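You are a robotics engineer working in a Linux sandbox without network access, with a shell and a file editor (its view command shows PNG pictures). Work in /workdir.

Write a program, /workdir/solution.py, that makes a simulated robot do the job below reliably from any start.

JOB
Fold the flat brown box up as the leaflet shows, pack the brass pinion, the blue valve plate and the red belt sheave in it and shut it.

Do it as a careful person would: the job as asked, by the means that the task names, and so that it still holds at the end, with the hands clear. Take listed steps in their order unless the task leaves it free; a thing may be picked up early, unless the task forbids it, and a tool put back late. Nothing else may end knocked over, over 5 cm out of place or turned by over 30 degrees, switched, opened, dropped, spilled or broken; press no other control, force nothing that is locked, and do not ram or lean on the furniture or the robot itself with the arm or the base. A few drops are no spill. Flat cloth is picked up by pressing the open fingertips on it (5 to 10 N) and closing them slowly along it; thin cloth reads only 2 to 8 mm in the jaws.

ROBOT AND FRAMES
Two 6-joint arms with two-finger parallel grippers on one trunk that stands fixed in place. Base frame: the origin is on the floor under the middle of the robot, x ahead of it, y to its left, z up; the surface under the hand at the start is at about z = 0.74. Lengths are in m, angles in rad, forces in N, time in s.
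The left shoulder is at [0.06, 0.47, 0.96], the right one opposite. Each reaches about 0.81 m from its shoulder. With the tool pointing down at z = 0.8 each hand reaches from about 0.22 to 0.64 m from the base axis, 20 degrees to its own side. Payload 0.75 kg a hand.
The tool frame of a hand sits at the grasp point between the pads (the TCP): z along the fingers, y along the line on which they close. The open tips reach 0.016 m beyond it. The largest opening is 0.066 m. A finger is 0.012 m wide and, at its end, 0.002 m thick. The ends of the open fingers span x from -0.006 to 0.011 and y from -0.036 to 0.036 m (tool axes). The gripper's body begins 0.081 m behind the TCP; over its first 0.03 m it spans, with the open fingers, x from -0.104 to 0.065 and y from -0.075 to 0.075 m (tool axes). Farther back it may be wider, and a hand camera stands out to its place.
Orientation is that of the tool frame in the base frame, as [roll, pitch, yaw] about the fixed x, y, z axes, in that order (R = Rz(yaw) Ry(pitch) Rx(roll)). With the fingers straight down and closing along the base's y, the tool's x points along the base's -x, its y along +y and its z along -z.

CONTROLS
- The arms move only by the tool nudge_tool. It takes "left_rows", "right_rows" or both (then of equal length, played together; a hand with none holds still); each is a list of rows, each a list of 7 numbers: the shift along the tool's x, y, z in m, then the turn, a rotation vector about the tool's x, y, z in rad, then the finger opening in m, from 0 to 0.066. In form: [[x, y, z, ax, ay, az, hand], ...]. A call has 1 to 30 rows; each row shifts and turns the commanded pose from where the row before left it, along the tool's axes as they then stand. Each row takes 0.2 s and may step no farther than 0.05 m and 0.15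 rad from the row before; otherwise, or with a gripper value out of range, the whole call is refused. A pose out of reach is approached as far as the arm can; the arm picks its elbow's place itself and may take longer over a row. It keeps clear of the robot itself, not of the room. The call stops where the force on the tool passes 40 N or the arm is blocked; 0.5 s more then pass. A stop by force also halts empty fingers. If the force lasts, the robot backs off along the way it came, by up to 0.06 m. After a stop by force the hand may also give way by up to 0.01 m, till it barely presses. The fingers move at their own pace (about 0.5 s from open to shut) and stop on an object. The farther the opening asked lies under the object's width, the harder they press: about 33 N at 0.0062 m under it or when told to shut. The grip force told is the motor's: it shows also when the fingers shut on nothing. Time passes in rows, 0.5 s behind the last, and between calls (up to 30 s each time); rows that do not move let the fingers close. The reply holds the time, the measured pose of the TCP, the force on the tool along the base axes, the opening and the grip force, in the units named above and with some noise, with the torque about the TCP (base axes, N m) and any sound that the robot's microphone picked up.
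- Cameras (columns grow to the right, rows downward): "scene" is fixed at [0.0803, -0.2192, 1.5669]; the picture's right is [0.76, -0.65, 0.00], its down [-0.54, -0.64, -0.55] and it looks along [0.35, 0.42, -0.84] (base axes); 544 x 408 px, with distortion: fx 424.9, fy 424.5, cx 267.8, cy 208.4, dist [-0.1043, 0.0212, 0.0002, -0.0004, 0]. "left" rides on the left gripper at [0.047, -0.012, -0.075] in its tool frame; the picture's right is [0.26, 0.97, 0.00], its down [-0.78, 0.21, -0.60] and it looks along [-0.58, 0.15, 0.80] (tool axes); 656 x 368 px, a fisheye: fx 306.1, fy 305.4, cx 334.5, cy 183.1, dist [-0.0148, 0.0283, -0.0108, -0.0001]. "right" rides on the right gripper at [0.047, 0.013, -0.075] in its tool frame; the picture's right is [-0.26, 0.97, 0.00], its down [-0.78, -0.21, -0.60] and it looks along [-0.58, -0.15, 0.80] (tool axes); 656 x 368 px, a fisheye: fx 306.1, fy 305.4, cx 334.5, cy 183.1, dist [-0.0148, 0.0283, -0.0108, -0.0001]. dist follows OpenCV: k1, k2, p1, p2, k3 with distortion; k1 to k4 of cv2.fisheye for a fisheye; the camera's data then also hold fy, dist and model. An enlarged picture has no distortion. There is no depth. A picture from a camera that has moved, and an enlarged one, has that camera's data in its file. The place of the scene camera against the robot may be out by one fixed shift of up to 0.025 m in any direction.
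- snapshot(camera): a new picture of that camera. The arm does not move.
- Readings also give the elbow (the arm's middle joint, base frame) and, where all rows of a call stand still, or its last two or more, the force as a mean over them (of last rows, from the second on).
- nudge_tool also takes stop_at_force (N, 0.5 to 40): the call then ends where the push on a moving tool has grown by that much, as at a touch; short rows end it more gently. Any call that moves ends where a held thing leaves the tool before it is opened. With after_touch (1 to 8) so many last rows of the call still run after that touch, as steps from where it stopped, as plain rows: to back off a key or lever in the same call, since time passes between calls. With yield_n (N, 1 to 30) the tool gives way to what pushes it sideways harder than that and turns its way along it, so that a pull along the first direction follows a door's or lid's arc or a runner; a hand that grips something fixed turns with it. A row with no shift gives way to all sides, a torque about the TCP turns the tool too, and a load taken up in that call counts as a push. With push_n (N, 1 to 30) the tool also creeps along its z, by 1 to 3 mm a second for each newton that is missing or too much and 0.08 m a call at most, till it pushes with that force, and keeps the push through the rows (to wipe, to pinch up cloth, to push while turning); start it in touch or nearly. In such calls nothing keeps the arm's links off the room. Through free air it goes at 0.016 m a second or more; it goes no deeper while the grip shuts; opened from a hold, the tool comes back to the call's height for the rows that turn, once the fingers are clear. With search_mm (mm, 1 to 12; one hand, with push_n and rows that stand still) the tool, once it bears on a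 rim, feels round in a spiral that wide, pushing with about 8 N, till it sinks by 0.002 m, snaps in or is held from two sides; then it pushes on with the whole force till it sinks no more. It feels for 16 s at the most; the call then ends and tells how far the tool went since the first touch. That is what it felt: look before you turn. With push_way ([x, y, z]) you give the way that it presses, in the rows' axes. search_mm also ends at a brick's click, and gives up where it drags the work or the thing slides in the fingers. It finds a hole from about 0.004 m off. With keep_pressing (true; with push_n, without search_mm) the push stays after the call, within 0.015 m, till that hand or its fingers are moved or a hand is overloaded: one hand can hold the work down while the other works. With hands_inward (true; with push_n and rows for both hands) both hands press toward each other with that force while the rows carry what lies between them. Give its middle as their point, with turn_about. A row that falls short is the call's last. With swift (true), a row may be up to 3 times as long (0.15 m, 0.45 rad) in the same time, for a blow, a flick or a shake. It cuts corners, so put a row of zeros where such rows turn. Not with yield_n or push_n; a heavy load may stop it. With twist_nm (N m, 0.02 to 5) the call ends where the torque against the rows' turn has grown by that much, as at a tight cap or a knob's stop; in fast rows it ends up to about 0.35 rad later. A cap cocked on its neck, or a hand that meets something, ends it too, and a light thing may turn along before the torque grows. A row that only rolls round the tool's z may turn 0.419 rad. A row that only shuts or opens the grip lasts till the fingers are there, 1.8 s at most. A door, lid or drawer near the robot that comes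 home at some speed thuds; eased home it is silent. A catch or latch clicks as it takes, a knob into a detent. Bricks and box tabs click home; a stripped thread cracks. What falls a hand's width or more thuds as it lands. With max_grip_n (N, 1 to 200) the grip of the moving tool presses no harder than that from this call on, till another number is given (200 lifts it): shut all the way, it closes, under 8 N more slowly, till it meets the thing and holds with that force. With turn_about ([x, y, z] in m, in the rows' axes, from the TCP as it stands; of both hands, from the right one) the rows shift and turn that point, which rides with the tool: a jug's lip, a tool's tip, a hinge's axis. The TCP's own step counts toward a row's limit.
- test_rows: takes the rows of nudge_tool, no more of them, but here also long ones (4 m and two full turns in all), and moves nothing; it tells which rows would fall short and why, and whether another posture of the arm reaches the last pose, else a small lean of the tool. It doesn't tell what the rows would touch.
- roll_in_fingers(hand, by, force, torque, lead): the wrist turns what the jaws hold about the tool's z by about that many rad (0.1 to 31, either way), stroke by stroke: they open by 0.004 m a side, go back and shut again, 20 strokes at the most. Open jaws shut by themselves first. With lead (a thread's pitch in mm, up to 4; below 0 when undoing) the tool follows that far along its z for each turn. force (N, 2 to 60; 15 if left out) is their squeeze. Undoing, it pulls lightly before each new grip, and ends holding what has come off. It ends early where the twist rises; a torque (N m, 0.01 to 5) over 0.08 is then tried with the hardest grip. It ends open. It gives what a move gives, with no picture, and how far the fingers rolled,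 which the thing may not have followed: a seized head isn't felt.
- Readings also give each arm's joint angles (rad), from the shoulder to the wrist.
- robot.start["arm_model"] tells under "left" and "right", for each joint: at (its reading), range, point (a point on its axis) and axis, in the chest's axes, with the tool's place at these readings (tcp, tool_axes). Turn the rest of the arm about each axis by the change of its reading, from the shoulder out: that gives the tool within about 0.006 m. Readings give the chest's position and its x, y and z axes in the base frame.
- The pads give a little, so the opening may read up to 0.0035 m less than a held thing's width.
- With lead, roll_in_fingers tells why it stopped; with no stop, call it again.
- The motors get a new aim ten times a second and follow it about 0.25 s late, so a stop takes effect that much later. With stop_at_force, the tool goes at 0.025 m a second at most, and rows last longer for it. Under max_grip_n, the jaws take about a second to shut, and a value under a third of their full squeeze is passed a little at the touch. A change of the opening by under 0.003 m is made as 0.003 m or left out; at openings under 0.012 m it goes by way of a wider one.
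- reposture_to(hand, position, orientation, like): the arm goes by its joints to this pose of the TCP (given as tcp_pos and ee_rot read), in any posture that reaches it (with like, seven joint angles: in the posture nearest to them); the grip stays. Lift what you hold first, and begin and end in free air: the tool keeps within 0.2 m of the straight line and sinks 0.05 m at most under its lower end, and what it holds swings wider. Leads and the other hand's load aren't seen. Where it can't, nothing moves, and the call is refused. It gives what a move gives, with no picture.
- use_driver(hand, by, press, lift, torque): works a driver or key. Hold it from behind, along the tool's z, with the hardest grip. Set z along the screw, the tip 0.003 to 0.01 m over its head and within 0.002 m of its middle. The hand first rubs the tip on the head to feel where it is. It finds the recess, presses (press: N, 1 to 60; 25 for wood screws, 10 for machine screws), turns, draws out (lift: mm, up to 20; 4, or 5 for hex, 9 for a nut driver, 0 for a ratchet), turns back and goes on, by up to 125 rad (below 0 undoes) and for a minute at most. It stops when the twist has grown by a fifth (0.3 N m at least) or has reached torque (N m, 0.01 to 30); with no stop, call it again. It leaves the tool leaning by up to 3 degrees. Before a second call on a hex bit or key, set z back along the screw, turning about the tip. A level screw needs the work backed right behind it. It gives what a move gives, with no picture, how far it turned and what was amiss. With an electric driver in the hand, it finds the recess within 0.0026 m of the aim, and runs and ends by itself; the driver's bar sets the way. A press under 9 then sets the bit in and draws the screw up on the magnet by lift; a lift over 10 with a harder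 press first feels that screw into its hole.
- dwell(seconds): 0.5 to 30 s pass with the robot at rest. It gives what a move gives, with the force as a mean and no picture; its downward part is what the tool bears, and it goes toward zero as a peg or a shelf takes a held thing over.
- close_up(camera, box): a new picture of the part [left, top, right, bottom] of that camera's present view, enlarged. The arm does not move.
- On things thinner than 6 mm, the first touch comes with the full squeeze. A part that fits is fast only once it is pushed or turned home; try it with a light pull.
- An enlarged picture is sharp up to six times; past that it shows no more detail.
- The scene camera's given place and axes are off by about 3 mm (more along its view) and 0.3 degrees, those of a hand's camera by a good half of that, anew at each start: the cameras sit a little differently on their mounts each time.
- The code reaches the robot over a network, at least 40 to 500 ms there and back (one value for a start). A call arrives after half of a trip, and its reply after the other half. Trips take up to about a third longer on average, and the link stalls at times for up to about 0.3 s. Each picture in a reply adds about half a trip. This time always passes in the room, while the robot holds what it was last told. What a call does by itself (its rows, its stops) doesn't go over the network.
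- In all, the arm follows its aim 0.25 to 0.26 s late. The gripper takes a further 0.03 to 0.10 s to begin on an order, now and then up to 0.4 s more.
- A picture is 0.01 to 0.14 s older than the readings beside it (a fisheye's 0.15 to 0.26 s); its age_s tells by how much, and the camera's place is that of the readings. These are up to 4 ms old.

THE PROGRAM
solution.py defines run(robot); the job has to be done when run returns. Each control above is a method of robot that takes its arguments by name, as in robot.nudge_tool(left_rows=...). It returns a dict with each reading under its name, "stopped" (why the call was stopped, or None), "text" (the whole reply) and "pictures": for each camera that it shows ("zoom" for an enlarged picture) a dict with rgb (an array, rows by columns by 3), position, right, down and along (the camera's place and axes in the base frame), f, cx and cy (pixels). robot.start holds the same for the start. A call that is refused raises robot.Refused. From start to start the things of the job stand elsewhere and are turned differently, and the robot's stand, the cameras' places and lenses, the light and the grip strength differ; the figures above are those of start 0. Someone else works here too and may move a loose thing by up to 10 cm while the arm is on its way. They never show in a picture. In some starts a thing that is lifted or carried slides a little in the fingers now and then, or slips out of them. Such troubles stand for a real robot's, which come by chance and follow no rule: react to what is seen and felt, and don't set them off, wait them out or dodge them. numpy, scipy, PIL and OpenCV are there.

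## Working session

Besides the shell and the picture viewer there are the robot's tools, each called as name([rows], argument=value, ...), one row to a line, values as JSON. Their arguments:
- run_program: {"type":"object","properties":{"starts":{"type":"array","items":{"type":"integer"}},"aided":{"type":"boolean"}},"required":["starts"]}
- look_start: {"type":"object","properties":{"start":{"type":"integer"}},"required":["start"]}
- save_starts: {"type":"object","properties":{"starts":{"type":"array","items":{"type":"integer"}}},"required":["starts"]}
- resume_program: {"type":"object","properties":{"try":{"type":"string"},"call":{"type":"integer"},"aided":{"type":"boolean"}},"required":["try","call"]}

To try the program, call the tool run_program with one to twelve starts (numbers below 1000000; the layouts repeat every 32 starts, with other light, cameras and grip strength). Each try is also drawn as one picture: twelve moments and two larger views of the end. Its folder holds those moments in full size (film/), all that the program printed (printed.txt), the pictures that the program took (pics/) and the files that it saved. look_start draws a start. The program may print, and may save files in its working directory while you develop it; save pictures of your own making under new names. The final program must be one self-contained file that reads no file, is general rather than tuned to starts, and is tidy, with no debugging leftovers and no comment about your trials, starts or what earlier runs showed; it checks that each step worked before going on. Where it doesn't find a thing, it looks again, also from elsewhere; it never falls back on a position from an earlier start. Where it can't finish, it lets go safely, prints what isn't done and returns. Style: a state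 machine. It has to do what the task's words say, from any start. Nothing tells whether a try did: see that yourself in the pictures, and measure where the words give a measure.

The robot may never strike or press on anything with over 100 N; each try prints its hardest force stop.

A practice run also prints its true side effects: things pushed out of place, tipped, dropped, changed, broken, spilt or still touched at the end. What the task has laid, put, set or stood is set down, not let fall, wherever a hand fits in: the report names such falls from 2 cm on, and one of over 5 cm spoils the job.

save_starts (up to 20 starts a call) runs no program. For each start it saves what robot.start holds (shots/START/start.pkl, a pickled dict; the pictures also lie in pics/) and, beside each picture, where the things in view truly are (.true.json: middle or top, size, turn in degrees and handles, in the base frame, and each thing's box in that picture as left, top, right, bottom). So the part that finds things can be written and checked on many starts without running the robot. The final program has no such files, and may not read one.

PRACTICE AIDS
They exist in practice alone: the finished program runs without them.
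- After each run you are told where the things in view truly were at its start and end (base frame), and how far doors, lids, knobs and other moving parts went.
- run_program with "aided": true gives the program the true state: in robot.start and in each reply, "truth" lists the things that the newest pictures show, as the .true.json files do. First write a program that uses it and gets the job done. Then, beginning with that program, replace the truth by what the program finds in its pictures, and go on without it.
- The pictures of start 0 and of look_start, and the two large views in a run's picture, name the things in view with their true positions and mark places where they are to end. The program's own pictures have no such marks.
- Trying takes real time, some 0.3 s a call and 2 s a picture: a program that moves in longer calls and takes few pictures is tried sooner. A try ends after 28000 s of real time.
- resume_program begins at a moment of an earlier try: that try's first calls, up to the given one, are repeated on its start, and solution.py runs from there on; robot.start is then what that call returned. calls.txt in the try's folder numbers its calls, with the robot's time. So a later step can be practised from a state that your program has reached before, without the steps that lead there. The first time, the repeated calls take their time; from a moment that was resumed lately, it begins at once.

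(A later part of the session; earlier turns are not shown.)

```bash
cd /workdir && cat dev/40_sight.py dev/45_parts.py
```

```text
# Sight: the box's outline in the pictures tells its place, its creases and the errors of the arms

BOX, FOLDS = slice(0, 6), slice(6, 20)
JOINTS = {"left": slice(20, 26), "right": slice(35, 41)}
SHIFT = {"left": slice(26, 29), "right": slice(41, 44)}
MOUNT = {"left": slice(29, 35), "right": slice(44, 50), "scene": slice(50, 56)}
BLUR = slice(56, 62)
AREA = np.array([[0.15, -0.55], [0.85, 0.75]])


def balanced(picture):
    """The picture without its colour cast, as told by the robot's own dark grey parts."""
    rgb = cv2.GaussianBlur(np.asarray(picture, np.float32), (0, 0), 0.7)
    bright, clipped = rgb.mean(2), rgb[..., 0] > 245
    grey = rgb[(bright > 12) & (bright < np.clip(np.percentile(bright, 30), 30, 70))]
    grey = grey[np.ptp(grey, axis=1) < 0.45 * grey.mean(1)]
    if len(grey) > 500:
        rgb /= np.median(grey / grey.mean(1, keepdims=True), 0) ** 0.85
    red, green, blue = rgb.transpose(2, 0, 1)
    red[clipped] = np.maximum(red, green + 0.67 * (green - blue))[clipped]
    return rgb


def rimmed(patches, rim):
    """Those patches whose border has a good share of the rim's colour."""
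    count, labels = cv2.connectedComponents(np.uint8(patches))
    borders = np.int32(cv2.dilate(np.float32(labels), np.ones((5, 5))))[~patches]
    return patches & (np.bincount(borders, rim[~patches], count) > 0.25 * np.bincount(borders, minlength=count))[labels]


class View:
    """A picture with the place of its camera."""

    def __init__(self, picture, camera, arm=None):
        self.picture, self.camera, self.arm = picture, camera, arm
        self.q = arm.q.copy() if arm else None
        self.told = (np.array(picture["position"]), Rotation.from_matrix(
            np.stack([picture["right"], picture["down"], picture["along"]], 1)).as_matrix())
        self.eye, self.axes = self.told
        self.rgb = balanced(picture["rgb"])
        red, green, blue = self.rgb.transpose(2, 0, 1)
        self.bright, self.warmth = self.rgb.mean(2), np.log((red + 5) / (blue + 5))
        self.yellowness = (green - blue) / np.maximum(red - blue, 1)
        self.card = (self.warmth > 0.22) & (self.warmth < 0.8) & (np.abs(self.yellowness - 0.6) < 0.25) & (self.bright > 35)
        self.table = (self.warmth < -0.04) & (self.warmth > -0.45) & (self.bright > 45)
        yellow = (self.warmth > 0.2) & (self.yellowness > np.interp(self.warmth, (0.5, 0.7), (0.72, 0.52)))
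        self.paint = {"red": (self.warmth > 0.45) & (np.abs(self.yellowness) < 0.3),
                      "blue": (self.warmth < -0.55) & (self.bright > 15),
                      "brass": yellow | rimmed(np.asarray(picture["rgb"])[..., 0] > 238, yellow)}

    def correct(self, mount):
        """Puts the camera where the errors of its arm and of its mount say that it is."""
        self.eye, self.axes = self.told
        if self.arm:
            (read_tip, read_axes, _), (tip, axes) = self.arm.chain(self.q), self.arm.place(self.q)
            turn = axes @ read_axes.T
            self.eye, self.axes = tip + turn @ (self.eye - read_tip), turn @ self.axes
        self.eye, self.axes = self.eye + self.axes @ mount[:3], self.axes @ rotation(mount[3:])

    def project(self, points):
        x, y, z = np.moveaxis((points - self.eye) @ self.axes, -1, 0)
        model, k = self.picture.get("model"), self.picture.get("dist")
        if model == "fisheye":
            r = np.hypot(x, y) + 1e-12
            t = np.arctan2(r, z)
            scale = t * np.polyval([*k[::-1], 1], np.minimum(t, 1.4) ** 2) / r
            a, b = x * scale, y * scale
        else:
            a, b = x / np.maximum(z, 1e-3), y / np.maximum(z, 1e-3)
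            if model == "radial":
                r2 = np.minimum(a * a + b * b, 1.5)
                scale = np.polyval([k[4], k[1], k[0], 1], r2)
                a, b = (a * scale + 2 * k[2] * a * b + k[3] * (r2 + 2 * a * a),
                        b * scale + k[2] * (r2 + 2 * b * b) + 2 * k[3] * a * b)
        f = self.picture["f"]
        return np.stack([f * a + self.picture["cx"], self.picture.get("fy", f) * b + self.picture["cy"]], -1)

    def plan(self, image, height, cell, area=AREA):
        """The picture as seen from straight above on a level plane: rows along x, columns along y."""
        x, y = np.meshgrid(*(np.arange(a, b, cell) for a, b in zip(*area)), indexing="ij")
        points = np.stack([x, y, np.full(x.shape, height)], -1)
        return self.sample(image, self.project(points), 0) * (unit(points - self.eye) @ self.axes[:, 2] > 0.4)

    @staticmethod
    def sample(image, pixels, outside=np.nan):
        return map_coordinates(image.astype(np.float32), [pixels[..., 1], pixels[..., 0]], order=1, cval=outside)


class Table:
    """What the pictures have shown of the table's top, which may stand at an angle to the robot."""

    CELL = 0.004
    SHIFTS = np.mgrid[0:0.041:0.005, -0.09:0.091:0.005].reshape(2, -1).T

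    def __init__(self):
        self.votes, self.outline, self.bare = 0, None, None

    def add(self, views):
        """A place counts only if what lies below it looks like the table too, which leaves out the top's rim."""
        for view in views:
            cool = view.table & (view.warmth < 0.5 * np.percentile(np.r_[view.warmth[view.table], -0.2], 25))
            evidence = 1.0 * cool - ((view.warmth > 0.02) & (view.bright > 45) & ~view.card)
            votes = np.minimum(*(view.plan(evidence, TABLE - depth, self.CELL) for depth in (0, 0.035)))
            places = AREA[0] + self.CELL * np.moveaxis(np.indices(votes.shape), 0, -1)
            steep = np.linalg.norm(places - view.eye[:2], axis=-1) < 1.7 * (view.eye[2] - TABLE)
            self.votes += votes * (steep if view.arm else 1)
        top = cv2.morphologyEx(np.uint8(self.votes > 0.5), cv2.MORPH_OPEN, np.ones((5, 5)))
        _, labels, stats, _ = cv2.connectedComponentsWithStats(top)
        top *= (stats[:, cv2.CC_STAT_AREA] * self.CELL ** 2 > 0.015)[labels]
        if not top.any():
            raise Trouble("the table is not to be seen")
        self.outline = cv2.convexHull(np.float32(places[top > 0]))
        self.bare = cv2.distanceTransform(cv2.morphologyEx(top, cv2.MORPH_CLOSE, np.ones((25, 25))), cv2.DIST_L2, 5)

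    def footing(self, point):
        """How far a point keeps from the table's edges."""
        return cv2.pointPolygonTest(self.outline, (point[0], point[1]), True)

    def clearance(self, point):
        """How far the top is bare round a point, small things aside."""
        return self.CELL * self.bare[tuple(np.int32((point[:2] - AREA[0]) / self.CELL + 0.5))]

    def nearest(self, x, y, *needs):
        """The place nearest to this one that meets the needs: so far to its right, so much footing."""
        def cost(shift):
            short = max(need - self.footing(shift + (x, y - right)) for right, need in needs)
            return 10 * max(short, 0) + np.hypot(2 * shift[0], shift[1])

        return min(self.SHIFTS, key=cost) + (x, y)


def twist(about, axes):
    """What shifts along these axes and turns round them through a point do, as shifts and turns about the origin."""
    return np.block([[axes, np.cross(about, axes.T).T], [np.zeros((3, 3)), axes]])


class Tracker:
    """A Kalman filter over the box and the errors of arms and cameras, fed with the box's edges."""

    def __init__(self, arms):
        self.arms, self.box = arms, Box()
        self.mount = {camera: np.zeros(6) for camera in MOUNT}
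        spread = np.zeros(BLUR.stop)
        for hand in JOINTS:
            spread[JOINTS[hand]] = [0.012, 0.012, 0.015, 0.05, 0.05, 0.05]
            spread[SHIFT[hand]] = 0.002
            spread[MOUNT[hand]] = [0.0015] * 3 + [0.003] * 3
        spread[MOUNT["scene"]] = [0.012] * 3 + [0.005] * 3
        self.covariance = np.diag(spread ** 2)

    def forget(self, indices, spread):
        self.covariance[indices, :] = self.covariance[:, indices] = 0
        self.covariance[indices, indices] = np.square(spread)

    def loosen(self, mm=2.0, degrees=1.0):
        """The box may have slid; it lies flat on the table."""
        self.box.origin[2], self.box.axes = TABLE + HALF, rz(self.box.yaw)
        self.covariance[[0, 1, 5], [0, 1, 5]] += np.array([mm / 1000, mm / 1000, np.radians(degrees)]) ** 2
        self.forget([2, 3, 4], [0.0001, 0.001, 0.001])

    def expect(self, angles, spread):
        """Sets creases to these angles, give or take so many degrees."""
        self.box.angle.update(angles)
        self.forget([FOLDS.start + CREASES.index(crease) for crease in angles], np.radians(spread))

    def doubt(self, crease):
        index = FOLDS.start + CREASES.index(crease)
        return np.degrees(np.sqrt(self.covariance[index, index]))

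    def apply(self, change):
        self.box.origin = self.box.origin + change[:3]
        self.box.axes = rotation(change[3:6]) @ self.box.axes
        for crease, turn in zip(CREASES, change[FOLDS]):
            self.box.angle[crease] += np.degrees(turn)
        for arm in self.arms.both:
            arm.offset = arm.offset + change[JOINTS[arm.name]]
            arm.shift = arm.shift + change[SHIFT[arm.name]]
        for camera in MOUNT:
            self.mount[camera] = self.mount[camera] + change[MOUNT[camera]]

    def influence(self, view, points, panels, gradient):
        """How each unknown changes a pixel measure that has this gradient at these points of the box."""
        wrench = np.c_[gradient, np.cross(points, gradient)]
        rows = np.zeros((len(points), BLUR.stop))
        rows[:, BOX] = wrench @ twist(self.box.origin, np.eye(3))
        for index, crease in enumerate(CREASES):
            _, pivot, axis, _ = PANELS[crease]
            axis = self.box.frame(crease)[0] @ [*axis, 0]
            rows[:, FOLDS.start + index] = wrench @ np.r_[np.cross(self.box.on(crease, *pivot), axis), axis]
        rows[:, FOLDS] *= CARRIES[panels]
        rows[:, MOUNT[view.camera]] = rows[:, BLUR] = -wrench @ twist(view.eye, view.axes)
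        if view.arm:
            tip, _, jacobian = view.arm.chain(view.q + view.arm.offset)
            rows[:, JOINTS[view.camera]] = -wrench @ twist(tip, np.eye(3)) @ jacobian
            rows[:, SHIFT[view.camera]] = -gradient
        return rows

    def outline(self, view):
        """The points where the box should stand against the background, and the picture's normal there."""
        frames = [self.box.frame(name) for name in NAMES]
        axes, shifts = np.array([f[0] for f in frames])[EDGE_PANEL], np.array([f[1] for f in frames])[EDGE_PANEL]
        points = np.einsum("nij,nj->ni", axes, EDGE_POINT) + shifts
        outward, face = np.einsum("nij,nj->ni", axes, EDGE_NORMAL), axes[:, :, 2]
        rays = points - view.eye
        corner = np.sign((rays * face).sum(1) * (rays * outward).sum(1))[:, None]
        points = points - corner * HALF * face
        rays = points - view.eye
        across = unit(np.cross(rays, np.cross(face, outward)))
        across *= np.sign((across * (outward - corner * face)).sum(1))[:, None]
        step = 3 * np.linalg.norm(rays, axis=1)[:, None] / view.picture["f"]
        free = (self.box.cast(view.eye, rays + across * step)[0] < 0) & (rays @ view.axes[:, 2] > 0.01)
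        points, across, tangent = points[free], across[free], np.cross(face, outward)[free]
        pixels = view.project(points)
        slopes = np.stack([(view.project(points + nudge) - pixels) * 1e5 for nudge in np.eye(3) / 1e5], 2)
        normal = unit(np.einsum("nij,nj->ni", slopes, tangent)[:, ::-1] * (1, -1) + 1e-9)
        gradient = np.einsum("ni,nij->nj", normal, slopes)
        sign = np.sign((gradient * across).sum(1))[:, None]
        return points, EDGE_PANEL[free], pixels, normal * sign, gradient * sign

    @staticmethod
    def edges(view, pixels, normal, reach):
        """How far along each normal the card gives way to the background, and where it does so at all."""
        steps = np.arange(-np.ceil(reach.max()) - 4, np.ceil(reach.max()) + 4.1, 0.5)
        line = pixels[:, None] + steps[None, :, None] * normal[:, None]
        contrast, card, warmth, bright = (view.sample(image, line) for image in (
            view.rgb[..., 0] - view.rgb[..., 2], view.card, view.warmth, view.bright))
        fall = np.nan_to_num(contrast[:, 5:-7] - contrast[:, 7:-5])
        near = np.abs(steps[6:-6]) / reach[:, None]
        lit = bright[:, 12:] / (bright[:, :-12] + 1)
        behind = (warmth[:, 12:] < -0.04) & (lit > 0.3) | (warmth[:, 12:] < 0.12) & (lit > 0.55)
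        fits = (card[:, :-12] > 0.5) & behind & (near <= 1)
        score = np.where(fits, fall * (1 - 0.5 * near), 0)
        each, best = np.arange(len(pixels)), np.clip(score.argmax(1), 1, score.shape[1] - 2)
        a, b, c = fall[each, best - 1], fall[each, best], fall[each, best + 1]
        return steps[6:-6][best] + 0.25 * np.clip((a - c) / (a - 2 * b + c - 1e-6), -1, 1), score[each, best] > 4

    def known(self, degrees):
        """The panels whose creases are known that well."""
        return [name for name in NAMES if all(self.doubt(crease) < degrees for crease in carried_by(name))]

    def stencil(self, box, eye, cell):
        """The box's shadow on the table round its middle, as cast from the eye, with a rim of the other sign."""
        known, middle = self.known(10), 90
        sure, whole = np.zeros((2, 2 * middle + 1, 2 * middle + 1), np.uint8)
        for name in NAMES:
            axes, shift = box.frame(name)
            rays = np.array(PANELS[name][3]) / 1000 @ axes[:, :2].T + shift - eye
            stretch = 1 / np.maximum(rays[:, 2:] / (box.origin[2] - eye[2]), 0.1)
            corners = (eye + rays * stretch - box.origin)[:, 1::-1] / cell + middle
            for image in (sure, whole) if name in known and stretch.max() < 1.3 else (whole,):
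                cv2.fillPoly(image, [np.int32(corners * 16)], 1, shift=4)
        return sure.astype(np.float32) - (cv2.dilate(sure, np.ones((9, 9))) > whole)

    def search(self, views, turn, reach, shape=()):
        """The place near the present one where the box covers most card, and how many square m of it."""
        cell, best, box = 0.004, (-np.inf, None), self.box.copy(shape)
        plans = [view.plan(view.card.astype(np.float32) - view.table, TABLE + 2 * HALF, cell) for view in views]
        places = AREA[0] + cell * np.moveaxis(np.indices(plans[0].shape), 0, -1)
        too_far = np.linalg.norm(places - self.box.origin[:2], axis=-1) > reach
        for yaw in self.box.yaw + np.radians(np.arange(-turn, turn, 3)):
            box.axes = rz(yaw)
            score = sum(cv2.filter2D(plan, -1, self.stencil(box, view.eye, cell), borderType=cv2.BORDER_CONSTANT)
                        for view, plan in zip(views, plans)) * cell ** 2 - too_far
            if score.max() > best[0]:
                best = score.max(), Box(*places.reshape(-1, 2)[score.argmax()], yaw)
        return best[1], best[0]

    def relocate(self, views, guesses):
        """Searches for the box in its present shape and in a sample of the guesses at it."""
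        shapes = [{}] + guesses[::max(1, len(guesses) // 9)]
        seen, area = max((self.search(views, 45, 0.16, shape) for shape in shapes), key=lambda match: match[1])
        if area < 0.012:
            raise Trouble("the box is out of sight")
        self.box.origin, self.box.axes = seen.origin, seen.axes
        self.loosen(12, 4)

    @staticmethod
    def cover(view, box, names):
        """Where in the picture these panels are."""
        image = np.zeros(view.card.shape, np.uint8)
        for name in names:
            axes, shift = box.frame(name)
            pixels = view.project(EDGE_POINT[EDGE_PANEL == NAMES.index(name)] @ axes.T + shift)
            cv2.fillPoly(image, [np.int32(np.clip(pixels, -2000, 2000) * 16)], 1, shift=4)
        return image > 0

    def scan(self, views, guesses):
        """For each guess at some creases: by how many square mm the panels on them cover more card than table."""
        moved = [name for name in NAMES if guesses[0].keys() & carried_by(name)]
        scores = np.zeros(len(guesses))
        for view in views:
            free = ~self.cover(view, self.box, [name for name in NAMES if name not in moved])
            pixel = 1000 * np.linalg.norm(self.box.on(moved[0], *PANELS[moved[0]][3][0]) - view.eye) / view.picture["f"]
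            evidence = (view.card.astype(np.float32) - view.table) * free * pixel ** 2
            scores += [evidence[self.cover(view, self.box.copy(guess), moved)].sum() for guess in guesses]
        return scores

    def misfit(self, views):
        """The share of table among what shows where the box should be."""
        covers = [self.cover(view, self.box, self.known(5)) for view in views]
        table, card = np.sum([(view.table[on].sum(), view.card[on].sum()) for view, on in zip(views, covers)], 0)
        return table / (table + card + 1)

    def leap(self, view, seen):
        """The likeliest change of the unknowns that puts the box where a search saw it."""
        spots = [(u, v, 3) for u in (-90, 90) for v in (-120, 0, 120, 240)]
        points, goals = (np.array([box.at(*spot) for spot in spots]) for box in (self.box, seen))
        rows, misses = [], []
        for point, goal in zip(points, goals):
            ray = unit(goal - view.eye)
            across = np.eye(3) - np.outer(ray, ray)
            rows.append(self.influence(view, np.array([point] * 3), [0] * 3, across))
            misses.append(across @ (goal - point))
        rows, misses = np.vstack(rows), np.concatenate(misses)
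        gain = self.covariance @ rows.T
        return gain @ np.linalg.solve(rows @ gain + 0.008 ** 2 * np.eye(len(rows)), misses)

    def update(self, view, wide=False):
        """Fits the model to a picture. Returns how many points of its outline lie on an edge there."""
        view.correct(self.mount[view.camera])
        seen, area = self.search([view], 18, 0.1) if wide else (None, 0)
        self.forget(list(range(BLUR.start, BLUR.stop)), [0.0003] * 3 + [0.0015] * 3)
        prior = self.covariance + 1e-14 * np.eye(BLUR.stop)
        information, change = np.linalg.inv(prior), self.leap(view, seen) if area > 0.023 else np.zeros(BLUR.stop)
        self.apply(change)
        for limit in (30, 30, 20, 12, 8, 5, 3, 2.5):
            view.correct(self.mount[view.camera] + change[BLUR])
            points, panels, pixels, normal, gradient = self.outline(view)
            rows = self.influence(view, points, panels, gradient)
            reach = np.clip(3 * np.sqrt(((rows @ prior) * rows).sum(1)), 2.5, limit)
            miss, found = self.edges(view, pixels, normal, reach) if len(points) else (reach, reach < 0)
            if found.sum() < 12:
                self.apply(-change)
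                return 0
            rows, miss, step = rows[found], miss[found], np.zeros(BLUR.stop)
            for floor in (max(0.5, limit / 4), max(0.5, limit / 8), 0.5, 0.5, 0.5):
                left = miss - rows @ step
                scale = max(floor, 1.5 * np.median(np.abs(left)))
                weight = 0.25 / (scale ** 2 + left ** 2)
                total = information + rows.T @ (rows * weight[:, None])
                step = np.linalg.solve(total, rows.T @ (weight * miss) - information @ change)
            self.apply(step)
            change = change + step
        self.covariance = np.linalg.inv(total)
        view.correct(self.mount[view.camera] + change[BLUR])
        return int((np.abs(miss - rows @ step) < 1.0).sum())


# The parts: outlines in m, the width that the fingers take and the place in the box in mm

THICK = 0.018
CIRCLE = np.array([(cos(a), sin(a)) for a in range(0, 360, 15)])


class Part:
    def __init__(self, name, paint, outline, spot):
        self.name, self.paint, self.outline, self.spot = name, paint, np.array(outline), spot
        self.width, self.radius = np.ptp(self.outline[:, 1]), np.linalg.norm(self.outline, axis=1).max()
        self.round = len(outline) > 4
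        self.place, self.yaw = None, 0.0

    @property
    def footprint(self):
        return self.place[:2] + self.outline @ rz(self.yaw)[:2, :2].T

    def silhouette(self, eye, middle, yaw, cell, size):
        """The part as the eye sees it, drawn round its middle on the level of its top."""
        top = self.outline @ rz(yaw)[:2, :2].T
        foot = top + (eye[:2] - middle[:2] - top) * THICK / (eye[2] - middle[2] + THICK)
        image = np.zeros((2 * size + 1, 2 * size + 1), np.uint8)
        corners = np.int32((np.vstack([top, foot])[:, ::-1] / cell + size) * 16)
        return cv2.fillConvexPoly(image, cv2.convexHull(corners), 1, shift=4)

    def fit(self, view, evidence, middle):
        """The share of the part that shows near a guess, and the place of its top's middle and its yaw there."""
        cell, size, reach = 0.001, 65, 30
        corner = middle[:2] - (size + reach) * cell
        plan = view.plan(evidence, middle[2], cell, (corner, corner + (2 * (size + reach) + 0.5) * cell))
        inside, around = np.maximum(plan, -0.7).astype(np.float32), np.maximum(plan, 0).astype(np.float32)
        best = (-np.inf,)
        for yaw in np.radians([0] if self.round else np.arange(0, 180, 3)):
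            shape = self.silhouette(view.eye, middle, yaw, cell, size)
            rim = cv2.dilate(shape, np.ones((17, 17))) - shape
            score = (cv2.matchTemplate(inside, shape.astype(np.float32), cv2.TM_CCORR)
                     - cv2.matchTemplate(around, rim.astype(np.float32), cv2.TM_CCORR)) / shape.sum()
            if score.max() > best[0]:
                peak = np.argwhere(score > score.max() - 0.01).mean(0)
                best = score.max(), middle + np.r_[(peak - reach) * cell, 0], yaw
        return best

    def find(self, view, box):
        """The best match of the part in a picture: its share, its place and its yaw."""
        paint, on_box = view.paint[self.paint], Tracker.cover(view, box, NAMES)
        evidence = np.where(paint, 1.0, -1.0 * (view.table | view.card))
        if self.paint == "brass":
            evidence[view.card & ~paint & (cv2.dilate(np.uint8(on_box), np.ones((7, 7))) == 0)] = 0.6
        cell = 0.004
        plan = view.plan(np.maximum(evidence, 0), TABLE + THICK, cell).astype(np.float32)
        blobs = cv2.blur(plan, (11, 11)) - 1.5 * cv2.blur(plan, (31, 31))
        peaks = np.argwhere((blobs == cv2.dilate(blobs, np.ones((13, 13)))) & (blobs > 0.1))
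        peaks = sorted(peaks, key=lambda peak: -blobs[tuple(peak)])[:3]
        guesses = [np.r_[AREA[0] + cell * peak, TABLE + THICK] for peak in peaks]
        for guess in guesses:
            guess[2] += 2 * HALF * (box.cast(guess, -UP[None])[0][0] >= 0)
        return max((self.fit(view, evidence, guess) for guess in guesses), key=lambda fit: fit[0], default=(0, None, 0))


def parts():
    return [Part("brass pinion", "brass", 0.0235 * CIRCLE, (-32, -28)),
            Part("blue valve plate", "blue", np.array([(33, 20), (-33, 20), (-33, -20), (33, -20)]) / 1000, (35, 0)),
            Part("red belt sheave", "red", 0.025 * CIRCLE, (-32, 30))]
```

```bash
cd /workdir && cat dev/60_pack.py dev/70_lid.py dev/80_job.py
```

```text
LEANS = (15, 28)
BODY = np.array([(x, y, -0.094) for x in (-0.034, 0.03) for y in (-0.075, 0.075)]
                + [(0.064, y, -0.084) for y in (-0.028, 0.028)] + [(-0.118, y, -0.096) for y in (-0.022, 0.022)])
LOOKOUTS = [(0.36, -0.3), (0.28, -0.12), (0.27, -0.32), (0.36, 0.3), (0.42, -0.34), (0.36, -0.01),
            (0.26, 0.3), (0.44, -0.16), (0.32, -0.4), (0.25, -0.22)]
GROUND = np.float32([(0, -0.185), (0.55, -0.185), (0.55, -0.06), (0.62, 0.04), (0.62, 0.8), (0, 0.8)])
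PARKING = [np.array([x, y, TABLE + THICK]) for x in np.arange(0.32, 0.71, 0.02) for y in np.arange(-0.31, -0.08, 0.02)
           if cv2.pointPolygonTest(GROUND, (x, y), True) < -0.044]
HANDOVER = [np.array([x, y, TABLE + THICK]) for x in np.arange(0.34, 0.47, 0.03) for y in (-0.03, 0, 0.03)]


def leaning(heading, lean):
    """Tool axes that lean toward a heading and close across it."""
    return rz(heading) @ ry(-np.radians(lean)) @ DOWN


def outward(arm, place):
    return np.arctan2(*(place - arm.shoulder)[1::-1])


def gap(outlines, points):
    """How far the points keep from the outlines."""
    return min(-cv2.pointPolygonTest(np.float32(outline), (point[0], point[1]), True)
               for outline in outlines for point in points)


class Packing(Hands):
    """Finding, taking and placing the parts. The left hand only fetches what the right one does not reach."""

    def employ(self, arm):
        if arm is not self.picker:
            self.stand_by(self.picker)
            self.arms.level()
            self.picker = arm

    def look_out(self, x, y):
        arm, other = (self.left, self.right) if y > 0 else (self.right, self.left)
        point = np.array([x, y, TABLE + 0.2])
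        self.stand_by(other)
        self.hover(arm, point, self.upright(arm, point, 0), OPEN, point[2])
        return arm

    def survey(self, *needed):
        """Finds the parts; for those needed it looks again from elsewhere."""
        missing = set(needed)
        for lookout in [None] + LOOKOUTS:
            arm = self.look_out(*lookout) if lookout else self.picker
            self.arms.play()
            views = self.view(arm), self.view()
            self.table.add(views)
            for part in self.parts:
                near, far = (part.find(view, self.box) for view in views)
                share, place, yaw = near if near[0] > min(0.7, far[0]) else far
                self.found(part, near, far)  #dev
                if share > 0.55:
                    part.place, part.yaw = place, yaw
                    missing.discard(part)
            if arm is not self.picker:
                self.stand_by(arm)
            if not missing:
                return
        raise Trouble(f"the {missing.pop().name} is not to be seen")

    def obstacles(self, part, box=True):
        return [other.footprint for other in self.parts if other is not part] + [self.box.footprint] * box

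    def grip(self, part, place, leans, obstacles):
        """The room that the handiest grip on the part would have there, and its heading and lean."""
        arm, tip, grips = self.picker, place - 0.013 * UP, []
        straight = outward(arm, place)
        for turn in np.radians(np.arange(-90, 91, 15)) if part.round else [wrap(2 * (part.yaw - straight)) / 2]:
            for lean in leans:
                axes = leaning(straight + turn, lean)
                fingers = [tip + side * 0.036 * axes[:, 1] for side in (-1, 1)]
                room = min(0.572 - arm.stretch(tip, axes), (tip + BODY @ axes.T)[:, 0].min() - 0.19,
                           gap(obstacles, fingers) - 0.012, 0.02 if lean == leans[0] else 0.005)
                grips.append((room - 0.002 * abs(turn), straight + turn, lean))
        return max(grips)

    def approach(self, part, axes, opening):
        """Goes over a part and tells whether it still lies there."""
        expected = part.place
        over = expected - 0.075 * axes[:, 2] + 0.012 * axes[:, 0]
        self.hover(self.picker, over, axes, opening)
        self.survey(part)
        self.hover(self.picker, over, axes, opening)
        return np.linalg.norm(part.place - expected) < 0.015

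    def back_off(self, part):
        """Rises from a part and looks where it lies now."""
        arm = self.picker
        self.rise(arm)
        tip, axes = arm.target
        arm.line(tip + 0.04 * axes[:, 0] + 0.02 * UP, opening=OPEN)
        self.survey(part)

    def slide(self, part, goal):
        """Draws a part over its support with the fingertips on its top."""
        arm = self.picker
        first, last = (self.upright(arm, place, 0) if part.place[0] > 0.3 else ry(0.35) @ DOWN
                       for place in (part.place, goal))
        if self.approach(part, first, 0.022):
            arm.line(part.place + 0.025 * UP)
            self.land(arm, part.place - 0.001 * UP, 8)
            self.probe('on')  #dev
            way = (goal - part.place) * (1, 1, 0)
            arm.line(force=arm.last.force + 3 * unit(way))
            arm.line(arm.target[0] + way, last, pace=0.012)
            arm.wait(1)
            self.probe('slid')  #dev
            self.back_off(part)

    def handier(self, part, grip):
        """A place near the part, with a free way to it, where it is easier to take."""
        obstacles = self.obstacles(part)

        def worth(goal):
            clear = min(gap(obstacles, np.linspace(part.place, goal, 5)[1:]), self.table.footing(goal)) - part.radius
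            return min(grip(goal)[0], 0.01) + min(clear, 0.005) - 0.05 * np.linalg.norm(goal - part.place)

        return max((part.place + far * np.array([*way, 0]) for far in (0.03, 0.06, 0.09) for way in CIRCLE), key=worth)

    def pick(self, part, leans):
        """Tries to take a part and tells whether the fingers hold it."""
        arm = self.picker
        grip = partial(self.grip, part, leans=leans, obstacles=self.obstacles(part, self.walled))
        room, heading, lean = grip(part.place)
        if room < 0:
            self.slide(part, self.handier(part, grip))
            return False
        if not self.approach(part, leaning(heading, lean), OPEN):
            return False
        axes = leaning(heading + wrap(2 * (part.yaw - heading)) / 2 * (not part.round), lean)
        tip = part.place - 0.012 * UP + 0.002 * np.cross(axes[:, 1], UP)
        arm.line(tip + 0.025 * UP, axes, pace=0.02)
        arm.line(tip, pace=0.008)
        arm.wait(1)
        self.probe('down')  #dev
        arm.wait(5, 0.0)
        self.arms.play()
        self.probe('shut')  #dev
        if abs(arm.opening - part.width) < 0.006:
            return True
        arm.wait(3, OPEN)
        self.back_off(part)
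        return False

    @property
    def walled(self):
        return bool(self.box.angle["far side"] > 45)

    def set_down(self, tip, axes):
        """Takes the held part there: low over the table, and higher only at the tray's walls."""
        arm = self.picker
        start, was = arm.target
        for share in np.linspace(0, 1, 2 + int(np.linalg.norm(tip - start) / 0.028)):
            point = start + share * (tip - start)
            apart = max(np.abs(self.box.local(point)[:2]) - (92, 77))
            point[2] = TABLE + np.interp(apart, (65, 95), (0.07 if self.walled else 0.04, 0.04))
            arm.line(point, was @ rotation(share * rotvec(was.T @ axes)), pace=0.03)
        arm.line(tip + 0.015 * UP, pace=0.015)
        arm.line(tip, pace=0.005)
        arm.line(force=-3 * UP, rows=2)
        self.arms.play(carrying=True)
        self.probe('set')  #dev

    def carry(self, part, goal, heading):
        """Takes the part in the fingers to a place of its top's middle, or back if the way is barred."""
        arm = self.picker
        tip, axes = arm.target
        try:
            self.set_down(goal + (tip[2] - part.place[2]) * UP, rz(heading - np.arctan2(axes[1, 2], axes[0, 2])) @ axes)
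        except Trouble as trouble:
            print(f"Carrying the {part.name}: {trouble}")
            if arm.opening > part.width - 0.008:
                self.set_down(tip, axes)
        arm.line(opening=part.width + 0.012, force=np.zeros(3), rows=4)
        self.back_off(part)

    def berth(self, part):
        """The best free place that the hand can take a part to, and the leans with which it gets there."""
        arm, aside = self.picker, self.picker is self.right
        obstacles = self.obstacles(part, aside)

        def leans(goal):
            return [lean for lean in LEANS if arm.stretch(goal, leaning(outward(arm, goal), lean)) < 0.56]

        def worth(goal):
            rim = min(self.table.footing(goal), self.table.clearance(goal) if aside else np.inf) - part.radius
            room = min(gap(obstacles, [goal]), 3 * rim, 0.07)
            return room - 0.03 * np.linalg.norm(goal - part.place) - 0.06 * max(0, goal[0] - 0.5)

        goal = max(filter(leans, PARKING if aside else HANDOVER), key=worth)
        if worth(goal) < 0.01:
            raise Trouble(f"there is no room for the {part.name}")
        return goal, leans(goal)

    def park(self, part):
        """Puts a part aside, clear of the ground that the folding takes."""
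        for _ in range(10):
            beyond = part.place[1] > 0 and np.linalg.norm(part.place - self.right.shoulder) > 0.71
            self.employ(self.left if beyond else self.right)
            handy = not beyond and self.grip(part, part.place, LEANS, self.obstacles(part, False))[0] > 0
            if handy and gap([GROUND], part.footprint) > 0:
                return
            goal, leans = self.berth(part)
            self.note('berth', np.round(goal[:2], 2), leans, round(self.table.footing(goal), 3))  #dev
            if self.pick(part, leans):
                self.carry(part, goal, outward(self.picker, goal))
        raise Trouble(f"the {part.name} could not be put aside")

    def pack(self, part):
        for _ in range(8):
            u, v, _ = self.box.local(part.place)
            if np.hypot(u - part.spot[0], v - part.spot[1]) < 12:
                return
            if abs(u) < 88 and abs(v) < 72:
                self.slide(part, self.box.at(*part.spot, 21))
            elif self.pick(part, LEANS[:1]):
                self.carry(part, self.box.at(*part.spot, 21), self.box.yaw + np.pi / 2)
        raise Trouble(f"the {part.name} could not be packed")

    def clear_ground(self):
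        self.picker = self.look_out(*LOOKOUTS[0])
        self.survey(*self.parts)
        for part in sorted(self.parts, key=lambda part: part.place[1]) + self.parts:
            self.park(part)

    def pack_all(self):
        self.stand_by(self.right)
        self.look()
        self.survey(*self.parts)
        for part in self.parts * 2:
            self.pack(part)


CLOSING = [{"back wall": 87, "lid": lid} for lid in range(92, 70, -4)]
LID_SHAPES = CLOSING + [{"back wall": wall, "lid": lid} for wall in range(0, 64, 9) for lid in range(0, 61, 5)]
EDGE_LEAN = (8, -18, 100)


class Undone(Trouble):
    """The work of an earlier state has to be done again."""

    def __init__(self, text, state):
        super().__init__(text)
        self.state = state


class Shutting(Card):
    """From the tray to the shut box."""

    def tow(self, x, y, slack=0.015, front=0.0):
        """Takes the front wall between the fingers and slides the tray there, square to the robot."""
        site = self.site(x, y, 0.0, front)
        for _ in range(5):
            if np.linalg.norm(self.box.origin - site.origin) < slack and abs(self.box.yaw) < 5 * slack:
                return
            near = np.linalg.norm(self.box.at(-30, -73, 290) - self.right.shoulder) < 0.59
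            arm, goal = (self.right, site) if near else (self.left, self.site(0.37, 0.07, 0.0))
            self.stand_by(self.left if near else self.right)
            self.hover(arm, self.box.at(0, -73, 0), self.tool(8, 0, 90), 0.05, SAFE if near else TABLE + 0.22)
            self.look(folds=[LID_SHAPES])
            arm.line(self.box.at(0, -73, 62), self.tool(8, 0, 90))
            arm.line(self.box.at(0, -73, 30), pace=0.012)
            arm.wait(5, 0.004)
            self.arms.play()
            self.probe('wall')  #dev
            if 0.006 < arm.opening < 0.013:
                self.box.origin, self.box.axes = goal.origin.copy(), goal.axes
                arm.line(self.box.at(0, -73, 30), self.tool(8, 0, 90), pace=0.01)
                arm.wait(2)
            arm.wait(3, 0.05)
            self.rise(arm, TABLE + (0.1 if near else 0.22))
            self.look(8, 4, [LID_SHAPES])
        raise Trouble("the tray does not come along")

    def astride(self, arm, point, finger, lean, opening, push, **how):
        """Moves the front (-1) or rear (1) fingertip of a hand that opens along the box to a point."""
        across = self.box.way(0, cos(lean), sin(lean))
        arm.line(point - finger * across * opening / 2, self.tool(0, lean, 90), opening, self.box.way(0, *push), **how)

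    def lift_lid(self, arm, holder):
        """Brings the lid's edge high enough for a finger to get under it."""
        for _ in range(5):
            if self.box.on("flap", 0, 302)[2] > TABLE + 0.014:
                return
            flap = Flap(self.box, "back wall", 0, 225.5, self.tool(*EDGE_LEAN), OPEN)
            self.raise_edge(arm, holder, flap, 11, 29)
            self.let_down(arm, holder, flap)
            self.look(folds=[sweep("lid", 0, 30)])
        raise Trouble("the lid's edge does not come up")

    def lead_lid(self, arm, slopes, places):
        """Swings the lid up with one finger, which is at these places on it at these slopes.

        While the back wall rises the finger has to move outward, or the lid's crease would buckle instead."""
        box = self.box
        back, first = box.angle["back wall"], box.angle["back wall"] + box.angle["lid"]
        behind = max(box.local(box.on("flap", 0, v))[1] for v in (265, 302)) + 12 + 20 * sin(first)
        _, v, w = np.maximum(box.local(box.on("lid", 0, np.interp(first, slopes, places), -16)), (0, -100, 5))
        self.hover(arm, box.at(0, behind - 16, w + 45), self.tool(0, -60, 90), OPEN, TABLE + 0.12)
        self.astride(arm, box.at(0, behind, w + 15), 1, -60, OPEN, (0, 0), pace=0.025)
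        self.astride(arm, box.at(0, behind, w), 1, -60, OPEN, (0, 0), pace=0.008)
        self.astride(arm, box.at(0, v, w), 1, -60, OPEN, (0, 0), pace=0.01)
        self.probe('under')  #dev
        for slope in np.arange(slopes[-1], first, -4.5)[::-1]:
            wall = np.interp(slope, (first, max(112, first + 40)), (back, 90))
            box.angle.update({"back wall": wall, "lid": slope - wall})
            spot = box.on("lid", 0, np.interp(slope, slopes, places), -1.5)
            self.astride(arm, spot, 1, -60, OPEN, (-1.2 * sin(slope), 1.2 * cos(slope)), pace=0.03)
            if len(arm.steps) > 3: self.probe(f'sw {slope:.0f}x')  #dev

    def raise_back(self):
        """Swings the lid up until the back wall stands against the ears."""
        arm, holder = self.left, self.right
        self.stand_by(arm)
        self.tow(0.39, -0.01)
        if self.box.on("flap", 0, 302)[2] < TABLE + 0.05:
            self.hover(arm, self.box.at(0, 230, 0), self.tool(*EDGE_LEAN), OPEN)
        self.pin(holder, 0, 0, self.tool(0, 26, 0))
        self.check_hold(holder)
        self.lift_lid(arm, holder)
        self.lead_lid(arm, (30, 90, 112), (276, 289, 289))
        arm.wait(6)
        self.probe('top')  #dev
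        for slope, radius in [(slope, 210) for slope in range(100, 39, -10)] + [(35, 260)]:
            spot = self.box.at(0, 76.5 + radius * cos(slope), radius * sin(slope))
            self.astride(arm, spot, 1, -60, OPEN, (0, 0), pace=0.045)
        self.arms.level()
        self.rise(holder, TABLE + 0.12)
        self.box.angle.update({"back wall": 38, "lid": 12})
        self.look(folds=[LID_SHAPES])
        if self.box.angle["back wall"] < 15:
            raise Trouble("the back wall did not come up")

    def lay_lid(self, u, v):
        """The right hand presses the lid down on the table and holds it there."""
        arm = self.right
        angles = {crease: self.box.angle[crease] for crease in ("back wall", "lid")}
        path = [self.box.copy({crease: angle * share for crease, angle in angles.items()}).on("lid", u, v, 3)
                for share in np.linspace(1.3, 0, 3 + int(abs(sum(angles.values())) / 4))]
        lean = next((lean for lean in range(26, 46, 2) if arm.stretch(path[-1], self.tool(0, lean, 0)) < 0.57), 46)
        self.hover(arm, path[0], self.tool(0, lean, 0), 0.0)
        for tip in path:
            arm.line(tip)
        self.probe('laid')  #dev
        self.land(arm, self.box.at(u, v, 2), 25)
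        self.tracker.expect(dict.fromkeys(angles, 0), 0.5)

    def fold_wing(self, sign):
        wing, lean = SIDES[sign] + " wing", (-11 * sign, -28 if sign > 0 else -22, 180 + 10 * sign)
        self.stand_by(self.left)
        self.tow(0.39 if sign > 0 else 0.435, -0.11)
        self.lay_lid(0, 148 if sign > 0 else 140)
        self.arms.level()
        self.hover(self.left, self.box.at(0, 280, 0), self.tool(*lean), OPEN)
        self.hover(self.left, self.box.at(100 * sign, 195, 0), self.tool(*lean), OPEN)
        self.check_hold(self.right, [sweep(wing, 0, 120)] if self.box.angle[wing] > 5 else ())
        self.fold_up(wing, 38.5, (195, lean, OPEN), (222, lean, 0.03), 90.5, 95, 0.14)

    def fold_flap(self):
        """The flap is left half way: its spring is what keeps the lid shut."""
        self.tow(0.435, -0.11, 0.04)
        self.hover(self.left, self.box.at(0, 310, 0), self.tool(*EDGE_LEAN), OPEN)
        self.arms.level()
        self.lay_lid(-25, 178)
        self.look()
        self.fold_up("flap", 37, (5, EDGE_LEAN, OPEN), (40, (0, -26, 90), 0.024), 42, 50, 0.2)

    def on_flap(self, lid, flap, radius):
        """The place on the flap's outer face, so many mm from its crease, with the back wall upright."""
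        return self.box.copy({"back wall": 90, "lid": lid, "flap": flap}).on("flap", 0, 265 + radius, -1.5)

    def lower_lid(self, arm, holder):
        """Swings the lid over the tray. The hand on the rim then goes round the flap to a place over it."""
        self.lead_lid(arm, (30, 95, 115, 145), (240, 247, 247, 233))
        self.probe('swend')  #dev
        box = self.box
        for share in (0.8, 0.6, 0.4, 0.2, 0):
            self.astride(arm, box.on("lid", 0, 226 + 7 * share, -1.5), 1, -60, share * OPEN, (-0.5, -0.9))
        self.probe('swshut')  #dev
        self.arms.level()
        holder.line(force=np.zeros(3), rows=2)
        holder.line(box.at(0, -76, 56), pace=0.008)
        holder.line(box.at(0, -150, 80), pace=0.03)
        self.arms.level()
        self.astride(arm, box.copy({"lid": 61}).on("lid", 0, 225, -1.5), 1, -60, 0.0, (-0.5, -0.9), rows=4)
        self.astride(holder, box.at(0, -165, 125), -1, 22, 0.036, (0, 0), pace=0.03)
        self.astride(holder, box.at(0, -140, 135), -1, 22, 0.036, (0, 0))
        self.tracker.expect({"back wall": 88}, 1)
        self.tracker.expect({"lid": 65}, 3)
        if self.tracker.misfit(self.check_hold(arm)) > 0.1:
            raise Trouble("the lid has slipped off the finger")
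        self.probe('swung')  #dev
        if self.lid_under(arm) < 58:
            raise Undone("the lid meets something on its way down", State.FAR_WING)

    def lid_under(self, arm):
        """The angle of the lid, as told by the fingertips on it."""
        _, v, w = self.box.local(arm.pose[0])
        return np.degrees(np.arctan2(76.5 - v, w - 48))

    def tuck_flap(self, arm, other):
        """One finger bends the flap in behind the front wall, the other keeps the lid down; the other hand backs the box."""
        box, go = self.box, partial(self.astride, arm)
        lid, rest = self.lid_under(other), box.angle["flap"]
        go(self.on_flap(lid, rest, 19) + box.way(0, -0.01, 0.02), -1, 22, 0.036, (0, 0))
        go(self.on_flap(lid, rest, 19), -1, 22, 0.036, (0, 0), pace=0.007)
        go(self.on_flap(lid + 1, rest + 14, 19), -1, 22, 0.036, (1.2, -1), rows=4)
        self.arms.level()
        self.probe('taken')  #dev
        other.line(other.target[0] + box.way(0, 0.025, 0.01), force=np.zeros(3), rows=2)
        other.line(box.at(0, 100, 75), self.tool(0, -45, 90), pace=0.035)
        other.line(box.at(0, 95, 32), pace=0.02)
        other.line(box.at(0, 79, 32), force=box.way(0, -2, 0), pace=0.005)
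        self.arms.level()
        self.probe('stop')  #dev
        go(self.on_flap(66, 105, 19), -1, 22, 0.036, (6, -2), rows=7)
        other.line(force=box.way(0, -5, 0), rows=7)
        arm.wait(2)
        self.probe('bent')  #dev
        for lid in np.linspace(66, 77, 7)[1:]:
            go(self.on_flap(lid, 105, 19), -1, np.interp(lid, (66, 72), (22, 18)), 0.036, (6, -2))
        arm.wait(2)
        self.probe('in')  #dev
        self.arms.level()
        other.line(force=box.way(0, -1, 0), rows=3)
        for share in np.linspace(0, 1, 4):
            go(box.at(0, -29, 64), 1, 16 - 16 * share, 0.036 + 0.01 * share, (4 * (1 - share), -2))
        self.probe('free')  #dev
        for share in np.linspace(0.2, 1, 5):
            go(box.at(0, -29, 64 - 16 * share), 1, 0, min(0.058, 0.046 + 0.02 * share), (0, -2))
        for force in range(2, 11):
            arm.line(force=-force * UP, rows=2)
            self.arms.play()
            self.probe('down')  #dev
            if box.local(arm.pose[0])[2] < 49:
                break

    def shut_lid(self):
        self.stand_by(self.left)
        if self.box.angle["back wall"] < 75:
            self.tow(0.39, -0.01, front=0.1)
            self.pin(self.right, 0, -63, self.tool(0, 60, 90), 15, 47)
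            self.check_hold(self.right, [LID_SHAPES] + [sweep("flap", 0, 90)] * int(self.box.angle["back wall"] > 20))
            if self.box.angle["flap"] < 42:
                raise Undone("the flap has been bent back", State.FLAP)
            self.lower_lid(self.left, self.right)
            self.tuck_flap(self.right, self.left)
            self.left.line(self.box.at(0, 110, 45), force=np.zeros(3))
        else:
            self.pin(self.right, 0, -45, self.tool(8, 0, 90), 6, 46)
        self.stand_by(self.left, self.right)
        self.left.wait(10)
        self.tracker.expect({**CLOSING[0], "flap": 87}, 4)
        scores = self.tracker.scan(self.look(8, 3, [LID_SHAPES]), CLOSING)
        self.note('shut', np.round(scores - scores.max()))  #dev
        if self.box.angle["back wall"] < 75 or scores[:2].max() < scores.max() - 300:
            raise Trouble("the lid did not stay down")


class State(Enum):
    FIND = "find the box"
    CLEAR = "put the parts aside"
    TURN = "turn the blank round"
    PLACE = "slide the box into reach"
    FAR_SIDE = "fold up the far side"
    NEAR_SIDE = "fold up the near side"
    BACK_EARS = "turn in the back ears"
    FRONT_EARS = "turn in the front ears"
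    FRONT_WALL = "roll the front wall over the ears"
    BACK_WALL = "raise the back wall"
    PACK = "pack the three parts"
    FAR_WING = "fold the lid's far wing"
    NEAR_WING = "fold the lid's near wing"
    FLAP = "fold the lid's flap"
    SHUT = "shut the lid"
    DONE = "done"


ORDER = list(State)
TRIES = 4
# The creases that a state may leave anywhere when it is broken off
LOOSE = {State.FAR_SIDE: [sweep("far side", 0, 120)],
         State.NEAR_SIDE: [sweep("near side", 0, 120)],
         State.FRONT_WALL: [FRONT_SHAPES],
         State.BACK_WALL: [LID_SHAPES],
         State.PACK: [LID_SHAPES],
         State.FAR_WING: [LID_SHAPES, sweep("far wing", 0, 120)],
         State.NEAR_WING: [LID_SHAPES, sweep("near wing", 0, 120)],
         State.FLAP: [LID_SHAPES, sweep("flap", 0, 90)],
         State.SHUT: [LID_SHAPES, sweep("flap", 30, 90)]}


class Job(Folding, Packing, Shutting):
    """The state machine. A step that has checked its work leads to the next state; one in trouble is done again."""

    def find_box(self):
        """Finds the blank, then learns the errors of the arms by looking at it from several postures."""
        box, area = self.tracker.search([self.scene], 180, np.inf)
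        self.note('area', area)  #dev
        if area < 0.046:
            self.stand_by(self.left, self.right)
            self.arms.play()
            box, area = self.tracker.search([self.view(arm) for arm in (None, *self.arms.both)], 180, np.inf)
        if area < 0.029:
            raise Trouble("the box is not to be seen")
        self.tracker.box = box
        self.tracker.loosen(30, 4)
        views = [self.scene]
        for lean, spin, height in ((0, 0, 0.20), (40, -80, 0.10), (15, 80, 0.12), (45, 20, 0.09)):
            for arm in self.arms.both:
                axes = rz(-arm.side * (1.0 + lean / 80)) @ ry(-np.radians(lean)) @ DOWN @ rz(np.radians(spin))
                arm.swing(np.array([0.38, 0.08 + 0.14 * arm.side, TABLE + height]), axes)
            views += self.look(0, 0, calibrating=True)
        for view in views:
            view.correct(self.tracker.mount[view.camera])
        self.table.add(views)

    def step(self, state):
        return {State.FIND: self.find_box,
                State.CLEAR: self.clear_ground,
                State.TURN: self.turn_round,
                State.PLACE: partial(self.line_up, 0.385, 0.09),
                State.FAR_SIDE: partial(self.fold_side, 1),
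                State.NEAR_SIDE: partial(self.fold_side, -1),
                State.BACK_EARS: partial(self.fold_ears, "back"),
                State.FRONT_EARS: partial(self.fold_ears, "front"),
                State.FRONT_WALL: self.fold_front,
                State.BACK_WALL: self.raise_back,
                State.PACK: self.pack_all,
                State.FAR_WING: partial(self.fold_wing, 1),
                State.NEAR_WING: partial(self.fold_wing, -1),
                State.FLAP: self.fold_flap,
                State.SHUT: self.shut_lid}[state]

    def let_go(self, folds):
        """Takes both hands off the work and looks at it afresh."""
        for escape in (0, 0.015, 0.03, 0.03):
            with suppress(Trouble, self.robot.Refused):
                for arm in self.arms.both:
                    arm.steps = []
                    tip, opening = arm.target[0], arm.opening + 0.014 * (arm.opening > 0.002)
                    arm.line(tip + escape * unit(arm.home - tip), opening=opening, pace=0.04)
                    arm.line(force=np.zeros(3), rows=3)
                self.stand_by(self.left, self.right)
                self.look(20, 5, folds)
                return

    def run(self, state=State.FIND):
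        troubles = Counter()
        while state is not State.DONE and troubles[state] < TRIES:
            self.entered(state)  #dev
            try:
                self.step(state)()
                state = ORDER[ORDER.index(state) + 1]
            except (Trouble, self.robot.Refused) as trouble:
                print(f"Trying to {state.value}: {trouble}")
                troubles[state] += 1
                self.let_go(LOOSE.get(state, ()))
                if isinstance(trouble, Undone) and troubles[state] < TRIES:
                    state = trouble.state
        left = [later.value for later in ORDER[ORDER.index(state):-1]]
        print("Not done: " + ", ".join(left) if left else "The box is folded, packed and shut.")
```

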